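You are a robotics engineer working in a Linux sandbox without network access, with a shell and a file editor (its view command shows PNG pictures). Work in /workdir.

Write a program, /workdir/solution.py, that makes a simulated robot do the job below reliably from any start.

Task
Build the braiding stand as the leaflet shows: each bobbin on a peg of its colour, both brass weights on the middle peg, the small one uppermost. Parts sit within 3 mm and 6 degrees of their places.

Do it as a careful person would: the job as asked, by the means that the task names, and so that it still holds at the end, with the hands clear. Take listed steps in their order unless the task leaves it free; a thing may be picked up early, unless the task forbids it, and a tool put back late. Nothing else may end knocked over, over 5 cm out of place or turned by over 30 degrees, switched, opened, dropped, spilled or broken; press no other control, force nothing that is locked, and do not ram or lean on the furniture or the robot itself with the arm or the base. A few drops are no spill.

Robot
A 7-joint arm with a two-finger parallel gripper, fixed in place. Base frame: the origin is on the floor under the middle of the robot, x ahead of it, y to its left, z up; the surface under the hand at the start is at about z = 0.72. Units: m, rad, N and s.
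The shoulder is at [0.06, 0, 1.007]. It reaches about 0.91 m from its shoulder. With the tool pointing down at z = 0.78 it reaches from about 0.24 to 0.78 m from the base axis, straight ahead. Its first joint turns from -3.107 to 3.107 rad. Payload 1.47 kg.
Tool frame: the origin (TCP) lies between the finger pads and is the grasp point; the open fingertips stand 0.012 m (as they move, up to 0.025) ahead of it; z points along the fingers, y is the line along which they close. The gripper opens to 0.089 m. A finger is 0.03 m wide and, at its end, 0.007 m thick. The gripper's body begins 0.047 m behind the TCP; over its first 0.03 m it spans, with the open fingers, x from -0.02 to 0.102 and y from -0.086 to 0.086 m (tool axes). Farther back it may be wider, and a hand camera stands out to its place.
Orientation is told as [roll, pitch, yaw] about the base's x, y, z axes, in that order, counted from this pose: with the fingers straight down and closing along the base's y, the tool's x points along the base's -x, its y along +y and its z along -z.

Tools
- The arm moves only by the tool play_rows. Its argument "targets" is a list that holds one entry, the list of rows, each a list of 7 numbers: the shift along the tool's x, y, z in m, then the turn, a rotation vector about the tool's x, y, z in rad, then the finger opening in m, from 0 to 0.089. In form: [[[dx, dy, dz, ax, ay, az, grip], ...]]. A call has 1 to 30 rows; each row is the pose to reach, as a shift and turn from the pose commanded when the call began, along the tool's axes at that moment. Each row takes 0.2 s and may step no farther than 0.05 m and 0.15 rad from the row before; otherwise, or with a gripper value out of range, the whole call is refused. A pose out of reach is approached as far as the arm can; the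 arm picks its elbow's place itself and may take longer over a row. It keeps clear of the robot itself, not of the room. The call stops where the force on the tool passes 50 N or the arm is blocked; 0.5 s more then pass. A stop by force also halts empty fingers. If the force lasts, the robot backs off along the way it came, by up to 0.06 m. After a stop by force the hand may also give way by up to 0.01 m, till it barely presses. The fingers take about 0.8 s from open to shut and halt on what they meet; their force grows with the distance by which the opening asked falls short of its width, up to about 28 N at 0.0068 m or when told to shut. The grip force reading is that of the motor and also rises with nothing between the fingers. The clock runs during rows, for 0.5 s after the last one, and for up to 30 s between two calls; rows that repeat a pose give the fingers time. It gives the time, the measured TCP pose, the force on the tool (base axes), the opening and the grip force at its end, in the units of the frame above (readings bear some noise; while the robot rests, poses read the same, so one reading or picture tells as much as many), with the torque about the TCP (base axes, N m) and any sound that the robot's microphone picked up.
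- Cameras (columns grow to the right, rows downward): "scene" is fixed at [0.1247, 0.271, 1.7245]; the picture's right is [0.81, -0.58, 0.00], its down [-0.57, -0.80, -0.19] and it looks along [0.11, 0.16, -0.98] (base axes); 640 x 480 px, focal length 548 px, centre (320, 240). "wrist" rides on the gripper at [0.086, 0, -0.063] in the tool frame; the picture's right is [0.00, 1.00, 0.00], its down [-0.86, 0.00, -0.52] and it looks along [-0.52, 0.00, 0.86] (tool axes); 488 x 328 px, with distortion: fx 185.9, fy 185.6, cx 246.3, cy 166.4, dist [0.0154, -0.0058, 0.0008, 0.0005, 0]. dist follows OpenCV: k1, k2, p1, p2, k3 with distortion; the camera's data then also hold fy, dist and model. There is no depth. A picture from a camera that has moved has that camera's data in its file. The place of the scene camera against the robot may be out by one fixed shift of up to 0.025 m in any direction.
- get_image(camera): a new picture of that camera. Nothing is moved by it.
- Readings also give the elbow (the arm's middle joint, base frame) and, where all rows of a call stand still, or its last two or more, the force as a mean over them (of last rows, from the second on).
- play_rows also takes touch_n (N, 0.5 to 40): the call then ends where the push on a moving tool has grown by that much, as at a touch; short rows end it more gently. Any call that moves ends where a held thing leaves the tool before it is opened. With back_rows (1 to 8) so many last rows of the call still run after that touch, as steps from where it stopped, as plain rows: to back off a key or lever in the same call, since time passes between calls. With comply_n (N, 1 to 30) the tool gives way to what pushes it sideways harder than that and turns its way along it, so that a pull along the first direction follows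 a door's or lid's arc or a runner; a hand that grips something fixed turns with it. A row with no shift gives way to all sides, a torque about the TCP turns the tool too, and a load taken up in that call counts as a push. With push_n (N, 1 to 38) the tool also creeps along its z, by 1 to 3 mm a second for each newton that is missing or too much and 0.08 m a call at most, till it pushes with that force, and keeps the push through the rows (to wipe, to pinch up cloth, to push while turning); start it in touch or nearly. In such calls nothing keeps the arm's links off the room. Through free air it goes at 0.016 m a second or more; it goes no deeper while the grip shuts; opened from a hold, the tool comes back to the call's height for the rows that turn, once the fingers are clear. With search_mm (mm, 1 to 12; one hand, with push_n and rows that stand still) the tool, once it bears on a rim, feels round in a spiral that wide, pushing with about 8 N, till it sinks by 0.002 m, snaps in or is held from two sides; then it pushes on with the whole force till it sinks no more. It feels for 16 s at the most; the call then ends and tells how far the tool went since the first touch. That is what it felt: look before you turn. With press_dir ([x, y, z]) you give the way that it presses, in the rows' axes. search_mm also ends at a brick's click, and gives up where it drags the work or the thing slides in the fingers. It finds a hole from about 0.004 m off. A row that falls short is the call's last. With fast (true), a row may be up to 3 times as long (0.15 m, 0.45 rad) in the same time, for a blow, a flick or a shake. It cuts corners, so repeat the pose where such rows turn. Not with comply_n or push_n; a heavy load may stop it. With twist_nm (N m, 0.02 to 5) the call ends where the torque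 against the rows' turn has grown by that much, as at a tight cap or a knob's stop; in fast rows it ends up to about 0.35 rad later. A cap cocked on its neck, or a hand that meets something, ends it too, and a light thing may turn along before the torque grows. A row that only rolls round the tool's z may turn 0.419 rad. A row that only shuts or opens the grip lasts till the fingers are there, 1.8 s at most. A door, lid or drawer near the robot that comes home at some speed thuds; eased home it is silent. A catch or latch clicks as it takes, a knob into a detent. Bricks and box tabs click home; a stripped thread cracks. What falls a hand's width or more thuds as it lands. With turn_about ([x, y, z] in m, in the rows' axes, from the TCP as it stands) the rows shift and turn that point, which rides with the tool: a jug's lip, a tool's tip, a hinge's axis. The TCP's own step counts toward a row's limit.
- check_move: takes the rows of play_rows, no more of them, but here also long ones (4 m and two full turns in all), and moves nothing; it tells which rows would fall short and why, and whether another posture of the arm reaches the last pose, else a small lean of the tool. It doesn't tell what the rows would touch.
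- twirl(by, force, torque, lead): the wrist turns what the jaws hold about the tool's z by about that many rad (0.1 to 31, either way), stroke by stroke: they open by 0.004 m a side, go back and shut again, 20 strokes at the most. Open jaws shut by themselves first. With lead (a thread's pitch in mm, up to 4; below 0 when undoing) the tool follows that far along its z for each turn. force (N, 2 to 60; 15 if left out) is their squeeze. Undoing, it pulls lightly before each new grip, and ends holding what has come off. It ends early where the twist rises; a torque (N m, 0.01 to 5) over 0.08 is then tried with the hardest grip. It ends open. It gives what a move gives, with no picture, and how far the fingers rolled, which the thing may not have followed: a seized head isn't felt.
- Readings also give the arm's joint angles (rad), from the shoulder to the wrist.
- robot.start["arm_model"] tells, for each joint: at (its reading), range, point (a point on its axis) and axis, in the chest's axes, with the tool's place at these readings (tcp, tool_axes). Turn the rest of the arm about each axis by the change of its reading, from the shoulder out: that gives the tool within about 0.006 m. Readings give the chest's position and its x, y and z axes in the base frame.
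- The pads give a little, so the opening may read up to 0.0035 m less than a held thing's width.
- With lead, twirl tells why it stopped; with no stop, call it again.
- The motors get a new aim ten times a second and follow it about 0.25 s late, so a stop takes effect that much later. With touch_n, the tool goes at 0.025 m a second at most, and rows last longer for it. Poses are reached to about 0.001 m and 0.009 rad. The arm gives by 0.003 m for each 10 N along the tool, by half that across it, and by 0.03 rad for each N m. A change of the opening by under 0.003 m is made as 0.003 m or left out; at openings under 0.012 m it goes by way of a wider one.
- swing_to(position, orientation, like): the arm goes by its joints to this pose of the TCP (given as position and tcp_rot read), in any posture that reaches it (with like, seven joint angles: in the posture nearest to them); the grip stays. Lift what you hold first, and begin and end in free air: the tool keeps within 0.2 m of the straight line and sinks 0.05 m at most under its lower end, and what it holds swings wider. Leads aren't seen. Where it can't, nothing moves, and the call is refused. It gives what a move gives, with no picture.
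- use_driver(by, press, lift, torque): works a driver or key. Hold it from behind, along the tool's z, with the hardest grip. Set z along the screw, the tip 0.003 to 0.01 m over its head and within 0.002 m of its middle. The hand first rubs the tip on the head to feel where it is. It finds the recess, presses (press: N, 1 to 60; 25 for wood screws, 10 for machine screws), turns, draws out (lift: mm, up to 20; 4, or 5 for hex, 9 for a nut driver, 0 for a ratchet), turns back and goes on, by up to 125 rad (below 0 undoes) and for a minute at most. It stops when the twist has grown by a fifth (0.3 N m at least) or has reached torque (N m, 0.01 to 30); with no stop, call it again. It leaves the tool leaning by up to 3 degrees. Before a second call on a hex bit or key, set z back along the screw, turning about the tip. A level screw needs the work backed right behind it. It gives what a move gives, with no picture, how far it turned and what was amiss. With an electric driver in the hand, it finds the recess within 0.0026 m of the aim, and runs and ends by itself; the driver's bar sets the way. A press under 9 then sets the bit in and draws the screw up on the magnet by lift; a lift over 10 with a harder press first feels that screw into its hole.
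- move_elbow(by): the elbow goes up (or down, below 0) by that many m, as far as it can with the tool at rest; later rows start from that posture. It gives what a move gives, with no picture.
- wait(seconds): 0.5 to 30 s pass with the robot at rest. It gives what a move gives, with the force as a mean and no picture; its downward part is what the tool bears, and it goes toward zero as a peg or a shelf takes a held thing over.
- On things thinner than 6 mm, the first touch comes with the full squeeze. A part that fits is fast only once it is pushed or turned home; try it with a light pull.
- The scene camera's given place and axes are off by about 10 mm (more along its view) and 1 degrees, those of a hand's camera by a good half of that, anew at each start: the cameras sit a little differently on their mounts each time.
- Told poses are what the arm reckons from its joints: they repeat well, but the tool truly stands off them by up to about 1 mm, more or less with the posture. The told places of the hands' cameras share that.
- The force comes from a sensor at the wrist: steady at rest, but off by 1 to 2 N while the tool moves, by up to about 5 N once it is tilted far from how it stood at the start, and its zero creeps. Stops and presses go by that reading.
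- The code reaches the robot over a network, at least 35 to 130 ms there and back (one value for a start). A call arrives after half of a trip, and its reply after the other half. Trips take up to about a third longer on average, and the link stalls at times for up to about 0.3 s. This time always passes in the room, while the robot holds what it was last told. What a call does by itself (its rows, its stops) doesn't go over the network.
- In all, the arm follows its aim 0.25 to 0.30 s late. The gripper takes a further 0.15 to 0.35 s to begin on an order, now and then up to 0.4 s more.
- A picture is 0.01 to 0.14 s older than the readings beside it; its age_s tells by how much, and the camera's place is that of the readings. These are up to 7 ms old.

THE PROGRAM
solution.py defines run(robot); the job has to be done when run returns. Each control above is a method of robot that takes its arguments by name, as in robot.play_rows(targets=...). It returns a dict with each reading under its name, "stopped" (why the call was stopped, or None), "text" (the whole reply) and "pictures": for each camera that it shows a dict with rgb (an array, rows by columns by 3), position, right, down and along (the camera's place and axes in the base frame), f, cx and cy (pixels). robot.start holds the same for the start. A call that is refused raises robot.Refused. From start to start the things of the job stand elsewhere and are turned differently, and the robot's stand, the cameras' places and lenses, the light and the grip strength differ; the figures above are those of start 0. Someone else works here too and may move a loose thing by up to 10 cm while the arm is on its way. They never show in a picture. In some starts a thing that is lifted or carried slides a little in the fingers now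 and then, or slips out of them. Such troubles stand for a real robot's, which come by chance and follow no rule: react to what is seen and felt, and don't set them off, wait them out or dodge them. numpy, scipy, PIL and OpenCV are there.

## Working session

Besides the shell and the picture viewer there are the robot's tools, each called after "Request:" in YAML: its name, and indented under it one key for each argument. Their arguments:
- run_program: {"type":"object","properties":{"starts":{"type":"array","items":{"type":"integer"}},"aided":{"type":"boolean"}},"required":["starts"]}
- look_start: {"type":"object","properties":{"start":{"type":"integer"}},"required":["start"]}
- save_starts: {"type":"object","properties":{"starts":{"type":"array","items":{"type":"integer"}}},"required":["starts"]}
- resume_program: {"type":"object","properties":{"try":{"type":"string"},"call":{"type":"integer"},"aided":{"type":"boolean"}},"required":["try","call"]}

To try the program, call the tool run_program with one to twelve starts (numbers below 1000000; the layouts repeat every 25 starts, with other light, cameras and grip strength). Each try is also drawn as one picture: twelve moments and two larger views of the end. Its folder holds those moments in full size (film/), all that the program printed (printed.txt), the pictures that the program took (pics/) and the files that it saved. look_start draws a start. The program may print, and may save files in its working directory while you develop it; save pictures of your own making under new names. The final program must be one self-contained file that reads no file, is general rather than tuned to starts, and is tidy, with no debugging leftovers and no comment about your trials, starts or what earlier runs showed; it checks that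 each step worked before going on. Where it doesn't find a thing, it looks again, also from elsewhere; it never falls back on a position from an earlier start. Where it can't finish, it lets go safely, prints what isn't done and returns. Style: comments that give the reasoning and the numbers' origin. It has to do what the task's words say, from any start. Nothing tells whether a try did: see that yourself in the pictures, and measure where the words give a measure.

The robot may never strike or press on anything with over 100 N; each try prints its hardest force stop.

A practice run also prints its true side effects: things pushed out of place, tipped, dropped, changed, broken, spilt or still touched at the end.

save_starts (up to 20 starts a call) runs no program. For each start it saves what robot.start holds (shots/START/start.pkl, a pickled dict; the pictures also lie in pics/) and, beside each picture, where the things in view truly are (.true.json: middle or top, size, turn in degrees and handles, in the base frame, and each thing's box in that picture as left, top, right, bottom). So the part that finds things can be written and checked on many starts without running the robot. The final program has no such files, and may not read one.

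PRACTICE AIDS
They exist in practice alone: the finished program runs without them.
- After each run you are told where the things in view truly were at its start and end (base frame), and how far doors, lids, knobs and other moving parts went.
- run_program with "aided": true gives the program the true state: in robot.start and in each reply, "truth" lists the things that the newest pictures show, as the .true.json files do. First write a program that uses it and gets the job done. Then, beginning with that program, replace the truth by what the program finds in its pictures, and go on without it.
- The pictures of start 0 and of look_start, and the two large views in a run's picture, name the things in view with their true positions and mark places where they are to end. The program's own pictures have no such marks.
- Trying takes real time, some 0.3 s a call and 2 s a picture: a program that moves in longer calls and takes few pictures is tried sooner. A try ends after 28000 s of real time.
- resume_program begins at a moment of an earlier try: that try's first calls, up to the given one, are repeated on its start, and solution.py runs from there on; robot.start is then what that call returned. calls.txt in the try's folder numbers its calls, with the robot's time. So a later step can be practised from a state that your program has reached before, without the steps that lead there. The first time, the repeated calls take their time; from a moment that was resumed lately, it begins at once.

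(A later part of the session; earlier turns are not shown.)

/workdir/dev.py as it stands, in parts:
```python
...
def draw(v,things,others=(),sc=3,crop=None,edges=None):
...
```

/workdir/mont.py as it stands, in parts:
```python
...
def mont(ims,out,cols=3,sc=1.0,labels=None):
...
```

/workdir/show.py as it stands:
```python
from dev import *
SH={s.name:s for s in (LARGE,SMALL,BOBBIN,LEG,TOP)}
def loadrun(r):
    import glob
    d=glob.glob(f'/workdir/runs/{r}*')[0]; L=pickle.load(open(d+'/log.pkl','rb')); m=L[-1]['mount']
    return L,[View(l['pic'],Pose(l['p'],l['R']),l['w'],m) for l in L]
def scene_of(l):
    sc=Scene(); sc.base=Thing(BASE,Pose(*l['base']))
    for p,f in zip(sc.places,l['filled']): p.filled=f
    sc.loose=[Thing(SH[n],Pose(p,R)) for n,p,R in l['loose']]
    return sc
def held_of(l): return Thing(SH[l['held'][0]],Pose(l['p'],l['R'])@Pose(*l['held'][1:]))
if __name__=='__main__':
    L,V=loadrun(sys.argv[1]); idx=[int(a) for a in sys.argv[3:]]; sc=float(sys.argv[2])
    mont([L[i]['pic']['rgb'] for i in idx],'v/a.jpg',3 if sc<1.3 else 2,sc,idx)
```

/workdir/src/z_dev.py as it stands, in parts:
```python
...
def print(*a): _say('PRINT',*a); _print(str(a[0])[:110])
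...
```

```bash
cd /workdir && sed -n '105,121p;430,446p' runs/024_start74/dev.txt | grep -v "PIC " | cut -c1-135; sed -n '40,63p' runs/024_start74/dev.txt | grep -E "PRESS|held -|press_home" | cut -c1-120; cat > t40.py <<'E'
from show import *
L,V=loadrun('024_start74')
idx=[i for i,l in enumerate(L) if l['held'] and l['held'][0]=='bobbin']
ii=[idx[0],idx[1],[i for i in idx if i>idx[0]+22][0],[i for i in idx if L[i]['call']>500][0]]
ims=[]
for i in ii:
    l=L[i]; ims.append(draw(V[i],[held_of(l)],sc=4,crop=110))
print(ii)
mont(ims,'v/a.jpg',4,.8,ii)
E
python t40.py
```

```text
 124.7 ==== PICK bobbin [766.6, 492.7, 720.0] r 0.86
 129.0 #64 17 travel<pick [752.9, 487.4, 804.8] F [0.8, -0.6, -1.5] w 51.6 q [0.4, 1.3, 0.5, 0.8, -1.4, 0.4, 1.1]  
 129.0      fit bobbin locate 0.84 moved [-0.1, 0.3, -0.0] turn [-0.0, 0.0, 0.0]
 129.9 #66 1 reach<pick [752.3, 486.4, 800.3] F [1.0, -0.6, -1.9] w 51.6 q6 0.43  
 132.5 #67 6 shift<pick [751.7, 486.5, 747.6] F [0.7, -0.8, -1.7] w 51.6 q6 0.39  
 132.5      fit bobbin locate 0.88 moved [0.2, 0.3, 0.0] turn [0.0, 0.0, -0.0]
 134.5 #69 1 set_grip<pick [751.8, 486.5, 748.2] F [0.7, -0.8, -1.5] w 33.6 q6 0.39  
 136.8 #70 4 shift<pick [751.4, 486.4, 792.5] F [0.8, -0.6, -2.4] w 33.6 q6 0.45  
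 143.5 #71 30 travel<put [482.1, 532.3, 818.7] F [0.0, 1.0, -0.9] w 33.6 q [0.0, 1.6, 1.5, 1.2, -0.7, 1.2, -1.3]  
 143.5      true held - believed [-0.3, -0.3, -1.1] tilt 0 blue braiding bobbin
 143.5      fit bobbin measure_held 0.75 moved [0.5, -0.1, -0.6] turn [0.0, -0.0, -0.0]
 143.5      fit bobbin measure_held 0.68 moved [0.0, 0.3, -1.7] turn [0.0, 0.0, -0.0]
 143.5      fit bobbin measure_held 0.96 moved [-0.2, 0.6, 2.5] turn [18.5, 16.8, 0.0]
 143.5      held change [3.0, -0.3, -4.4] [0.2, -220.1, 0.0]
 424.6 ==== PICK bobbin [759.3, 489.7, 720.0] r 0.85
 450.7 #289 30 travel<pick [745.5, 484.9, 856.6] F [0.9, -0.7, -1.7] w 52.0 q [0.9, 1.1, -0.4, 1.1, 0.2, 0.2, 0.4]  
 451.6 #290 2 travel<pick [745.7, 485.7, 804.0] F [1.0, -0.5, -1.0] w 52.0 q [0.9, 1.2, -0.4, 1.0, 0.2, 0.1, 0.4]  
 451.6      fit bobbin locate 0.86 moved [0.6, 0.1, -0.0] turn [-0.0, 0.0, -0.0]
 452.5 #292 1 reach<pick [744.8, 483.9, 798.5] F [0.8, -1.0, -1.3] w 52.0 q6 0.11  
 455.1 #293 5 shift<pick [745.1, 483.6, 749.2] F [0.6, -1.0, -1.2] w 52.0 q6 0.09  
 455.1      fit bobbin locate 0.95 moved [-0.1, -0.2, -0.0] turn [-0.0, 0.0, -0.0]
 457.2 #295 1 set_grip<pick [744.8, 483.5, 748.7] F [0.8, -1.0, -1.3] w 33.6 q6 0.09  
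 458.6 #296 4 shift<pick [744.6, 483.7, 793.2] F [0.3, -1.0, -2.2] w 33.6 q6 0.12  
 462.8 #297 18 travel<put [457.7, 543.9, 820.7] F [0.7, -1.1, -1.9] w 33.6 q [2.0, 1.1, -1.1, 1.7, 0.3, 0.4, 1.2]  
 462.8      true held - believed [0.9, 0.6, 0.5] tilt 0 blue braiding bobbin
 462.8      fit bobbin measure_held 0.72 moved [0.6, -0.6, 0.8] turn [0.0, -0.0, -0.0]
 462.8      fit bobbin measure_held 0.65 moved [0.4, -0.6, 0.4] turn [0.0, -0.0, -0.0]
 462.8      fit bobbin measure_held 0.95 moved [0.1, -0.6, -2.2] turn [0.6, -8.2, 0.0]
  81.8      true held - believed [0.2, 0.8, 0.4] tilt 0 large counterweight
  83.3   == PRESS seat [433.3, 468.6, 744.0] tilt 0.4 twist 0.36
  86.1 #34 19 shift<press_home<put [431.6, 464.5, 796.2] F [0.6, 0.2, -0.2] w 39.6 q6 0.49 STOP stopped in row 11: the f
  87.5 #35 4 shift<press_home<put [431.6, 464.7, 796.2] F [0.3, -0.3, 1.4] w 39.6 q6 0.50  
  88.4 #36 2 shift<press_home<put [431.5, 464.5, 796.1] F [1.6, 2.9, -0.6] w 39.6 q6 0.49  
  89.8 #37 12 shift<press_home<put [431.5, 464.4, 795.7] F [0.8, 0.7, -0.1] w 39.6 q6 0.49 STOP stopped in row 4: the fo
  91.2 #38 4 shift<press_home<put [431.3, 464.5, 795.5] F [1.4, 2.4, 0.8] w 39.6 q6 0.48  
  92.1 #39 2 shift<press_home<put [431.4, 464.4, 795.4] F [0.4, 3.2, -0.9] w 39.6 q6 0.48  
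  93.6 #40 12 shift<press_home<put [431.2, 464.2, 794.7] F [0.6, 1.0, -0.3] w 39.6 q6 0.47 STOP stopped in row 4: the fo
  95.0 #41 4 shift<press_home<put [431.1, 464.3, 794.6] F [1.1, 2.6, 0.8] w 39.6 q6 0.48  
  95.9 #42 2 shift<press_home<put [431.2, 464.3, 794.5] F [-1.6, 1.0, -0.2] w 39.6 q6 0.49  
  97.2 #43 11 shift<press_home<put [431.3, 464.3, 794.2] F [-1.1, 0.2, -0.2] w 39.6 q6 0.48 STOP stopped in row 4: the f
[22, 23, 46, 71]
```

View /workdir/v/a.jpg

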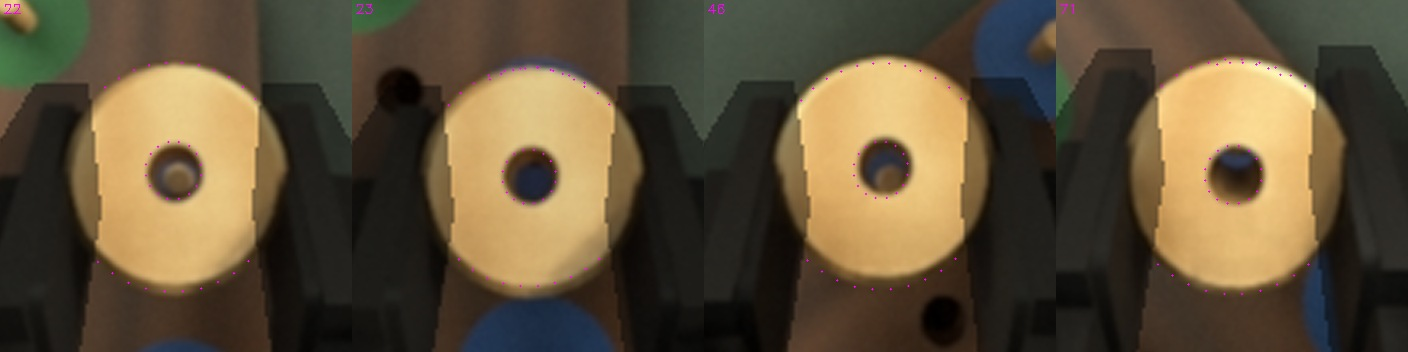

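```bash
cd /workdir && ls && wc -l src/*
```

```text
arm0.py
arm1.py
build.sh
cal.pkl
cal0.pkl
dev.py
ed.py
final.py
geo.pkl
geo.py
mkresume.py
mont.py
pics
rep.sh
runs
shots
show.py
solution.py
src
src_v1
src_v2
src_v3
start0
surv.py
t1.py
t10.py
t11.py
t12.py
t13.py
t14.py
t15.py
t16.py
t17.py
t18.py
t19.py
t2.py
t20.py
t21.py
t22.py
t23.py
t24.py
t25.py
t26.py
t27.py
t28.py
t29.py
t3.py
t30.py
t31.py
t32.py
t33.py
t34.py
t35.py
t36.py
t37.py
t38.py
t39.py
t4.py
t40.py
t5.py
t6.py
t7.py
t8.py
t9.py
tops.pkl
tr.py
v
vis0.py
   98 src/a_head.py
  155 src/b_shapes.py
  207 src/c2_find.py
  164 src/c_view.py
   26 src/collect.py
  195 src/d_arm.py
  272 src/e_scene.py
  441 src/f_job.py
   62 src/z_dev.py
   24 src/z_inject.py
 1644 total
```

```bash
cd /workdir && cat src/a_head.py src/b_shapes.py src/c_view.py
```

```text
"""Build the braiding stand as its leaflet shows.

Order (leaflet): large weight, small weight, eight bobbins, four legs, top.

Everything is found with the wrist camera.  The base is a known pattern, so it
also serves to calibrate that camera's mount.  Each part is measured once more
in the fingers, right over its place, so that errors of the camera and of the
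arm cancel; the last millimetre is felt along the chamfer of the fit.
Lengths are in m, angles in rad, forces in N, all in the robot's base frame.
"""
import itertools
from collections import Counter
from contextlib import suppress
from dataclasses import dataclass, replace

import cv2
import numpy as np
from scipy.spatial.transform import Rotation

UP = np.array([0.0, 0.0, 1.0])
TABLE = 0.72  # height of the table, from the robot's description


class Trouble(Exception):
    """A step did not work as planned."""


class OutOfReach(Trouble):
    """A row fell short of its pose."""


# ------------------------------------------------------------------ geometry

def turn(vector):
    return Rotation.from_rotvec(vector).as_matrix()


def turn_between(a, b):
    """Rotation vector (base axes) that takes the axes a to the axes b."""
    return Rotation.from_matrix(b @ a.T).as_rotvec()


def wrap(angle):
    return (angle + np.pi) % (2 * np.pi) - np.pi


def level(angle):
    """The level unit vector of that compass angle."""
    return np.array([np.cos(angle), np.sin(angle), 0.0])


def compass(vector):
    return np.arctan2(vector[1], vector[0])


def angle_between(a, b):
    return float(np.arctan2(np.linalg.norm(np.cross(a, b)), a @ b))


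def apart(a, b):
    """Distance between two points as seen from above."""
    return float(np.hypot(a[0] - b[0], a[1] - b[1]))


def at_height(point, z):
    return np.array([point[0], point[1], z])


class Pose:
    """A place p and axes R (as columns); a @ b is b, given in a's frame."""

    def __init__(self, p, R=np.eye(3)):
        self.p, self.R = np.array(p, float), np.array(R, float)

    def __matmul__(self, other):
        return Pose(self.p + self.R @ other.p, self.R @ other.R)

    def inverse(self):
        return Pose(-self.R.T @ self.p, self.R.T)

    def out(self, points):
        return np.asarray(points) @ self.R.T + self.p

    def into(self, points):
        return (np.asarray(points) - self.p) @ self.R

    def shifted(self, by):
        return Pose(self.p + by, self.R)

    def nudged(self, step):
        """Shifted by step[:3] and turned by step[3:], both in its own axes."""
        return self @ Pose(step[:3], turn(step[3:]))

    def lean(self):
        """Angle of its z axis from the vertical."""
        return float(np.arccos(np.clip(self.R[2, 2], -1, 1)))




# -------------------------------------------------------------------- shapes
# A shape has its origin in the middle of its underside.  It gives its outline
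# as seen from an eye (points and tangents, for the fit to a picture) and the
# distance of points from it (for hidden edges and for the hand's clearance).

def circle(radius, z, count, centre=(0.0, 0.0)):
    angle = (np.arange(count) + 0.5) * 2 * np.pi / count
    out = np.column_stack([np.cos(angle), np.sin(angle), np.zeros(count)])
    return at_height(centre, z) + radius * out, np.cross(UP, out)


def segment(a, b, count):
    along = np.subtract(b, a)
    points = a + along * (np.arange(count)[:, None] + 0.5) / count
    return points, np.tile(along / np.linalg.norm(along), (count, 1))


def joined(curves):
    return tuple(np.vstack(part) for part in zip(*curves))


class Turned:
    """A turned part, the same either way up.

    `half` is its profile, as (radius, height), from the underside to the middle.
    With `sharp`, the rims of its ends also show where both their faces are in sight.
    """

    def __init__(self, name, height, half, holes=(), sharp=False):
        self.name, self.height, self.holes = name, height, holes
        self.profile = np.array(half + [(r, height - z) for r, z in reversed(half)])
        self.radius = self.profile[:, 0].max()
        self.half = np.array([self.radius, self.radius, height / 2])
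        sides = np.diff(self.profile, axis=0)
        sides /= np.linalg.norm(sides, axis=1, keepdims=True)
        self.normals = np.vstack([(0, -1), sides[:, ::-1] * [1, -1], (0, 1)])
        below, above = self.normals[:-1].T, self.normals[1:].T
        self.corners = below[0] * above[1] < below[1] * above[0]  # the hollow ones
        self.corners[[1, -2]] |= sharp

    def outline(self, eye):
        curves = [circle(r, self.height, 16 if r < 0.01 else 32, at) for at, r in self.holes]
        for (radius, z), corner, below, above in zip(self.profile, self.corners, self.normals, self.normals[1:]):
            # A rim shows where just one of its two faces is turned to the eye,
            # or both are and they meet in a corner.
            points, tangents = circle(radius, z, int(np.clip(2400 * radius, 16, 80)))
            sight = eye - points
            sight = np.column_stack([(sight * np.cross(tangents, UP)).sum(1), sight[:, 2]])
            faces = (sight @ below > 0).astype(int) + (sight @ above > 0)
            shows = (faces == 1) | ((faces == 2) & corner)
            curves.append((points[shows], tangents[shows]))
        for (radius, bottom), (next_radius, top) in zip(self.profile, self.profile[1:]):
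            if radius == next_radius and np.hypot(*eye[:2]) > 2 * radius:
                for side in (-1, 1):
                    foot = radius * level(compass(eye) + side * np.arccos(radius / np.hypot(*eye[:2])))
                    curves.append(segment(foot + bottom * UP, foot + top * UP, int((top - bottom) / 0.006) + 1))
        return joined(curves)

    def distance(self, points):
        z = points[..., 2]
        out = np.hypot(points[..., 0], points[..., 1]) - np.interp(z, *self.profile.T[::-1])
        return np.maximum(out, np.maximum(-z, z - self.height))


class Ring(Turned):
    """The stand's top: a disc with a wide middle hole, its edges chamfered, and four small holes."""

    def __init__(self, name, height, radius, bore, chamfer):
        super().__init__(name, height, [(radius - chamfer, 0), (radius, chamfer)],
                         [(at, SOCKET_RADIUS) for at in SOCKETS])
        self.bore, self.chamfer = bore, chamfer

    def outline(self, eye):
        return joined([super().outline(eye)]
                      + [circle(self.bore, z, 32) for z in (self.chamfer, self.height - self.chamfer)])

    def distance(self, points):
        return np.maximum(super().distance(points), self.bore - np.hypot(points[..., 0], points[..., 1]))


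class Block:
    def __init__(self, name, length, width, height):
        self.name, self.height = name, height
        self.half = np.array([length, width, height]) / 2

    def distance(self, points):
        return (np.abs(points - self.half * UP) - self.half).max(-1)


class Board(Block):
    """The stand's base; its outline is the pattern on its upper face.

    Of a disc with a bobbin on it, only a faint rim is left: the bobbin's hole stands in for it.
    """

    def __init__(self, bobbins=()):
        super().__init__("base", 0.204, 0.204, 0.024)
        self.bobbins = bobbins

    def outline(self, eye):
        corners = [self.half[0] * np.sqrt(2) * level(a) + self.height * UP for a in DIAGONALS]
        bare = [peg for peg in PEGS if all(apart(peg, at) > BORE for at in self.bobbins)]
        return joined([circle(DISC_RADIUS, self.height, 24, at) for at in bare]
                      + [circle(BORE, self.height + BOBBIN.height, 16, at) for at in self.bobbins]
                      + [circle(SOCKET_RADIUS, self.height, 16, at) for at in SOCKETS]
                      + [segment(corners[k - 1], corners[k], 24) for k in range(4)])


@dataclass(eq=False)
class Thing:
    shape: object
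    pose: Pose
    colour: np.ndarray = None  # of a bobbin's thread
    pivot: tuple = (0.0, 0.0, 0.0)  # the point, in its own frame, that it would turn about

    def distance(self, points):
        return self.shape.distance(self.pose.into(points))

    def middle(self):
        return self.pose.out(self.shape.half * UP)

    def lies(self):
        """Whether it has toppled; its x axis is then the upright one."""
        return self.pose.lean() > np.pi / 4

    def bounds(self):
        """The lowest and highest corner of an upright box round it."""
        half = np.abs(self.pose.R) @ self.shape.half
        return self.middle() - half, self.middle() + half

    def nudged(self, steps):
        """Places and axes after shifts steps[..., :3] and turns steps[..., 3:] in its own axes."""
        turns = turn(steps[..., 3:])
        return self.pose.out(steps[..., :3] + self.pivot - turns @ self.pivot), self.pose.R @ turns


# The kit's measures, taken from pictures of its parts.
DIAGONALS = np.pi / 4 + np.arange(4) * np.pi / 2
SOCKETS = [0.0594 * level(a) for a in DIAGONALS]  # the top's holes match them
PEGS = [0.0838 * level(k * np.pi / 2 + side * 0.3674) for k in range(4) for side in (-1, 1)]
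DISC_RADIUS, SOCKET_RADIUS, BORE, TENON = 0.0205, 0.0063, 0.0042, 0.018
PEG_HEIGHT, MIDDLE_PEG_HEIGHT = 0.0215, 0.030  # over the base's face
BASE = Board()
LARGE = Turned("large weight", 0.013, [(0.0192, 0), (0.020, 0.0008)], [((0, 0), BORE)], sharp=True)
SMALL = Turned("small weight", 0.013, [(0.0137, 0), (0.0145, 0.0008)], [((0, 0), BORE)], sharp=True)
BOBBIN = Turned("bobbin", 0.036, [(0.0155, 0), (0.017, 0.0015), (0.017, 0.005), (0.015, 0.005)],
                [((0, 0), BORE)], sharp=True)
LEG = Turned("leg", 0.186, [(0.0046, 0), (0.006, 0.0018), (0.006, TENON), (0.0095, TENON)])
TOP = Ring("top", 0.018, 0.080, 0.027, 0.002)
PEG = Turned("peg", PEG_HEIGHT, [(BORE, 0)])
MIDDLE_PEG = Turned("peg", MIDDLE_PEG_HEIGHT, [(BORE, 0)])
LEAFLET = Block("leaflet", 0.15, 0.42, 0.31)  # a tent card; its face leans back
LEAFLET_LEAN = 0.5


# ------------------------------------------------------------------ pictures

class View:
    """One wrist picture.  `mount` is the correction to the camera's told place."""

    def __init__(self, picture, tool, opening, mount):
        self.rgb = np.asarray(picture["rgb"], np.float32)
        left, _, right = np.linalg.svd(np.column_stack([picture[k] for k in ("right", "down", "along")]))
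        self.told = Pose(picture["position"], left @ right)
        self.focal = np.array([picture["f"], picture.get("fy", picture["f"])])
        self.centre = np.array([picture["cx"], picture["cy"]])
        self.lens = picture.get("dist", np.zeros(5))
        self.tool, self.opening = tool, opening
        # Logarithms, so that differences don't depend on the light.  The table is
        # greenish; wood and brass are warmer, unless a glare has bleached them.
        self.log = np.log(self.rgb + 8)
        self.hue = self.log - self.log.mean(2, keepdims=True)
        glare = np.clip((self.rgb[..., 0] - 215) / 40, 0, 1)
        self.warmth = self.log[..., 0] - self.log[..., 1] + 0.2 * glare
        self.set_mount(mount)

    def set_mount(self, mount):
        """Also masks the fingers, by a wide margin while the mount is unknown."""
        self.camera = self.told.nudged(mount)
        margin = 0.0015 if mount.any() else 0.008
        mask = np.zeros(self.warmth.shape, np.uint8)
        body = self.project(self.tool.out([0.022 + margin, 0, -0.047 + margin]))[1]  # it may fill the lowest rows
        mask[2:min(int(body), len(mask) - 2), 2:-2] = 1
        tip = tip_ahead(self.opening)
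        for side, (near, far) in itertools.product((-1, 1), zip(FINGER, FINGER[1:])):
            corners = [(x, side * (self.opening / 2 + y), tip - back + (margin if back == 0 else 0))
                       for x in (-0.015 - margin, 0.015 + margin)
                       for back, thick in (near, far) for y in (-margin / 2, thick + margin)]
            hull = cv2.convexHull(self.project(self.tool.out(corners)).round().astype(np.int32))
            cv2.fillConvexPoly(mask, hull, 0)
        self.clear = mask.astype(np.float32)

    def project(self, points, camera=None):
        ray = (camera or self.camera).into(points)
        x, y = np.moveaxis(ray[..., :2] / np.maximum(ray[..., 2:], 1e-3), -1, 0)
        k1, k2, p1, p2, k3 = self.lens
        r2 = np.minimum(x * x + y * y, 4.0)  # the lens model holds only within the picture
        gain = 1 + r2 * (k1 + r2 * (k2 + r2 * k3))
        bent = [x * gain + 2 * p1 * x * y + p2 * (r2 + 2 * x * x),
                y * gain + 2 * p2 * x * y + p1 * (r2 + 2 * y * y)]
        return np.stack(bent, -1) * self.focal + self.centre

    @staticmethod
    def sample(image, pixels, smooth=cv2.INTER_LINEAR):
        grid = pixels.reshape(len(pixels), -1, 2).astype(np.float32)
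        values = cv2.remap(image, grid, None, smooth)
        return values.reshape(pixels.shape[:-1] + image.shape[2:])

    def at(self, image, points):
        """The image's values at these points, and whether the points are in sight."""
        pixels = np.clip(self.project(points), -1e4, 1e4)
        return self.sample(image, pixels), self.sample(self.clear, pixels) > 0.99

    def in_sight(self, points, others, own=None):
        """Whether none of the others hides each of these points, which lie on `own`."""
        seen = self.at(self.clear, points)[1]
        sight = self.camera.p - points
        length = np.linalg.norm(sight, axis=1, keepdims=True)
        sight /= length
        for other in others:
            # Follow the lines of sight, up to the camera, through the heights that the other fills.
            low, high = other.bounds()
            ends = np.clip(([low[2], high[2]] - points[:, 2:]) / np.maximum(sight[:, 2:], 0.1), 0.003, length)
            first, last = (points + sight * ends[:, [k]] for k in (0, 1))
            near = seen & (np.maximum(first, last) > low).all(1) & (np.minimum(first, last) < high).all(1)
            if near.any():
                gaps = other.distance(np.linspace(first[near], last[near], 24)).min(0)
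                seen[near] = gaps > (-0.0007 if other is own else 0.001)
        return seen

    def outline(self, thing, others=()):
        """Those points of the thing's outline that nothing hides, and their tangents."""
        points, tangents = thing.shape.outline(thing.pose.into(self.camera.p))
        seen = self.in_sight(thing.pose.out(points), {thing, *others}, thing)
        return points[seen], tangents[seen]

    def across(self, points, tangents):
        """Pixels of the points, and the outline's unit normals there."""
        pixels = self.project(points)
        along = self.project(points + 1e-4 * tangents) - pixels
        along /= np.linalg.norm(along, axis=-1, keepdims=True) + 1e-12
        return pixels, along[..., ::-1] * [1, -1]

    def edges(self, points, tangents, reach):
        """The strongest change of colour within `reach` pixels across the outline."""
        pixels, normals = self.across(points, tangents)
        steps = np.arange(-reach - 1.5, reach + 1.51, 0.25)
        line = pixels[:, None] + steps[:, None] * normals[:, None]
        beside = normals[:, None, ::-1] * [1, -1]
        colour = sum(self.sample(self.rgb, line + k * beside, cv2.INTER_CUBIC) for k in (-0.8, 0, 0.8)) / 3
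        change = np.linalg.norm(colour[:, 8:] - colour[:, :-8], axis=2)  # over 2 px, the blur's width
        best = change[:, 2:-2].argmax(1) + 2
        before, peak, after = (change[np.arange(len(best)), best + k] for k in (-2, 0, 2))
        offset = steps[best + 4] + 0.25 * (after - before) / np.maximum(2 * peak - before - after, 1e-6)
        found = (peak >= np.maximum(before, after)) & (peak > 10)  # grain stays under 10
        return pixels + offset[:, None] * normals, normals, found


def fit(thing, views, spread, others=(), reaches=(4, 2.5, 1.5, 1.5), mount=None):
    """Move the thing till its outline lies on the pictures' edges.

    `spread` is how far it may lie from where it was (three shifts, three turns,
    in its own axes).  A `mount` that is given is fitted along with it.
    Returns the share of the outline that is borne out, by an edge within 0.7 px.
    Chance edges give about a third, and a part in plain view three quarters:
    all limits on that share lie between, the lower ones for what is half hidden.
    """
    start = replace(thing)
    # The mount is said to be off by some 5 mm and 0.01 rad: allow twice that.
    spread = np.r_[spread, [] if mount is None else [0.01] * 3 + [0.02] * 3] + 1e-7
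    step = np.r_[np.zeros(6), [] if mount is None else mount] / spread

    def misses(step, matches):
        step = step * spread
        pose = Pose(*start.nudged(step[:6]))
        return np.concatenate([
            ((view.project(pose.out(points), None if mount is None else view.told.nudged(step[6:]))
              - pixels) * normals).sum(1) for view, points, pixels, normals in matches])

    for reach in reaches:
        matches, total = [], 0
        for view in views:
            points, tangents = view.outline(thing, others)
            if len(points):
                pixels, normals, found = view.edges(thing.pose.out(points), tangents @ thing.pose.R.T, reach)
                matches.append((view, points[found], pixels[found], normals[found]))
                total += len(points)
        if total < 12:
            return 0.0
        for round_ in range(6):  # Gauss-Newton; weights after Cauchy, so that stray edges count little
            miss = misses(step, matches)
            if round_ == 0:
                slope = np.column_stack([(misses(step + 1e-3 * unit, matches) - miss) / 1e-3
                                         for unit in np.eye(len(step))])
            weighted = slope.T / ((0.2 * reach) ** 2 + miss ** 2)
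            step = step - np.linalg.solve(weighted @ slope + np.eye(len(step)), weighted @ miss + step)
        thing.pose = Pose(*start.nudged((step * spread)[:6]))
        if mount is not None:
            mount[:] = (step * spread)[6:]
            for view in views:
                view.set_mount(mount)
    return float((np.abs(misses(step, matches)) < 0.7).sum() / max(total, 40))


def search(thing, views, spread, others=(), count=1500):
    """Move the thing to that pose within `spread` whose outline has most contrast."""
    steps = np.random.default_rng(0).uniform(-1, 1, (count, 6)) * spread
    steps[0] = 0
    places, axes = thing.nudged(steps)
    turns, score = axes.swapaxes(1, 2), np.zeros(count)
    for view in views:
        points, tangents = view.outline(thing, others)
        if len(points):
            pixels, normals = view.across(points @ turns + places[:, None], tangents @ turns)
            change = view.sample(view.log, pixels + 1.5 * normals) - view.sample(view.log, pixels - 1.5 * normals)
            score += (np.linalg.norm(change, axis=-1).clip(0, 0.6) * view.sample(view.clear, pixels)).sum(1)
    thing.pose = Pose(places[score.argmax()], axes[score.argmax()])
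```

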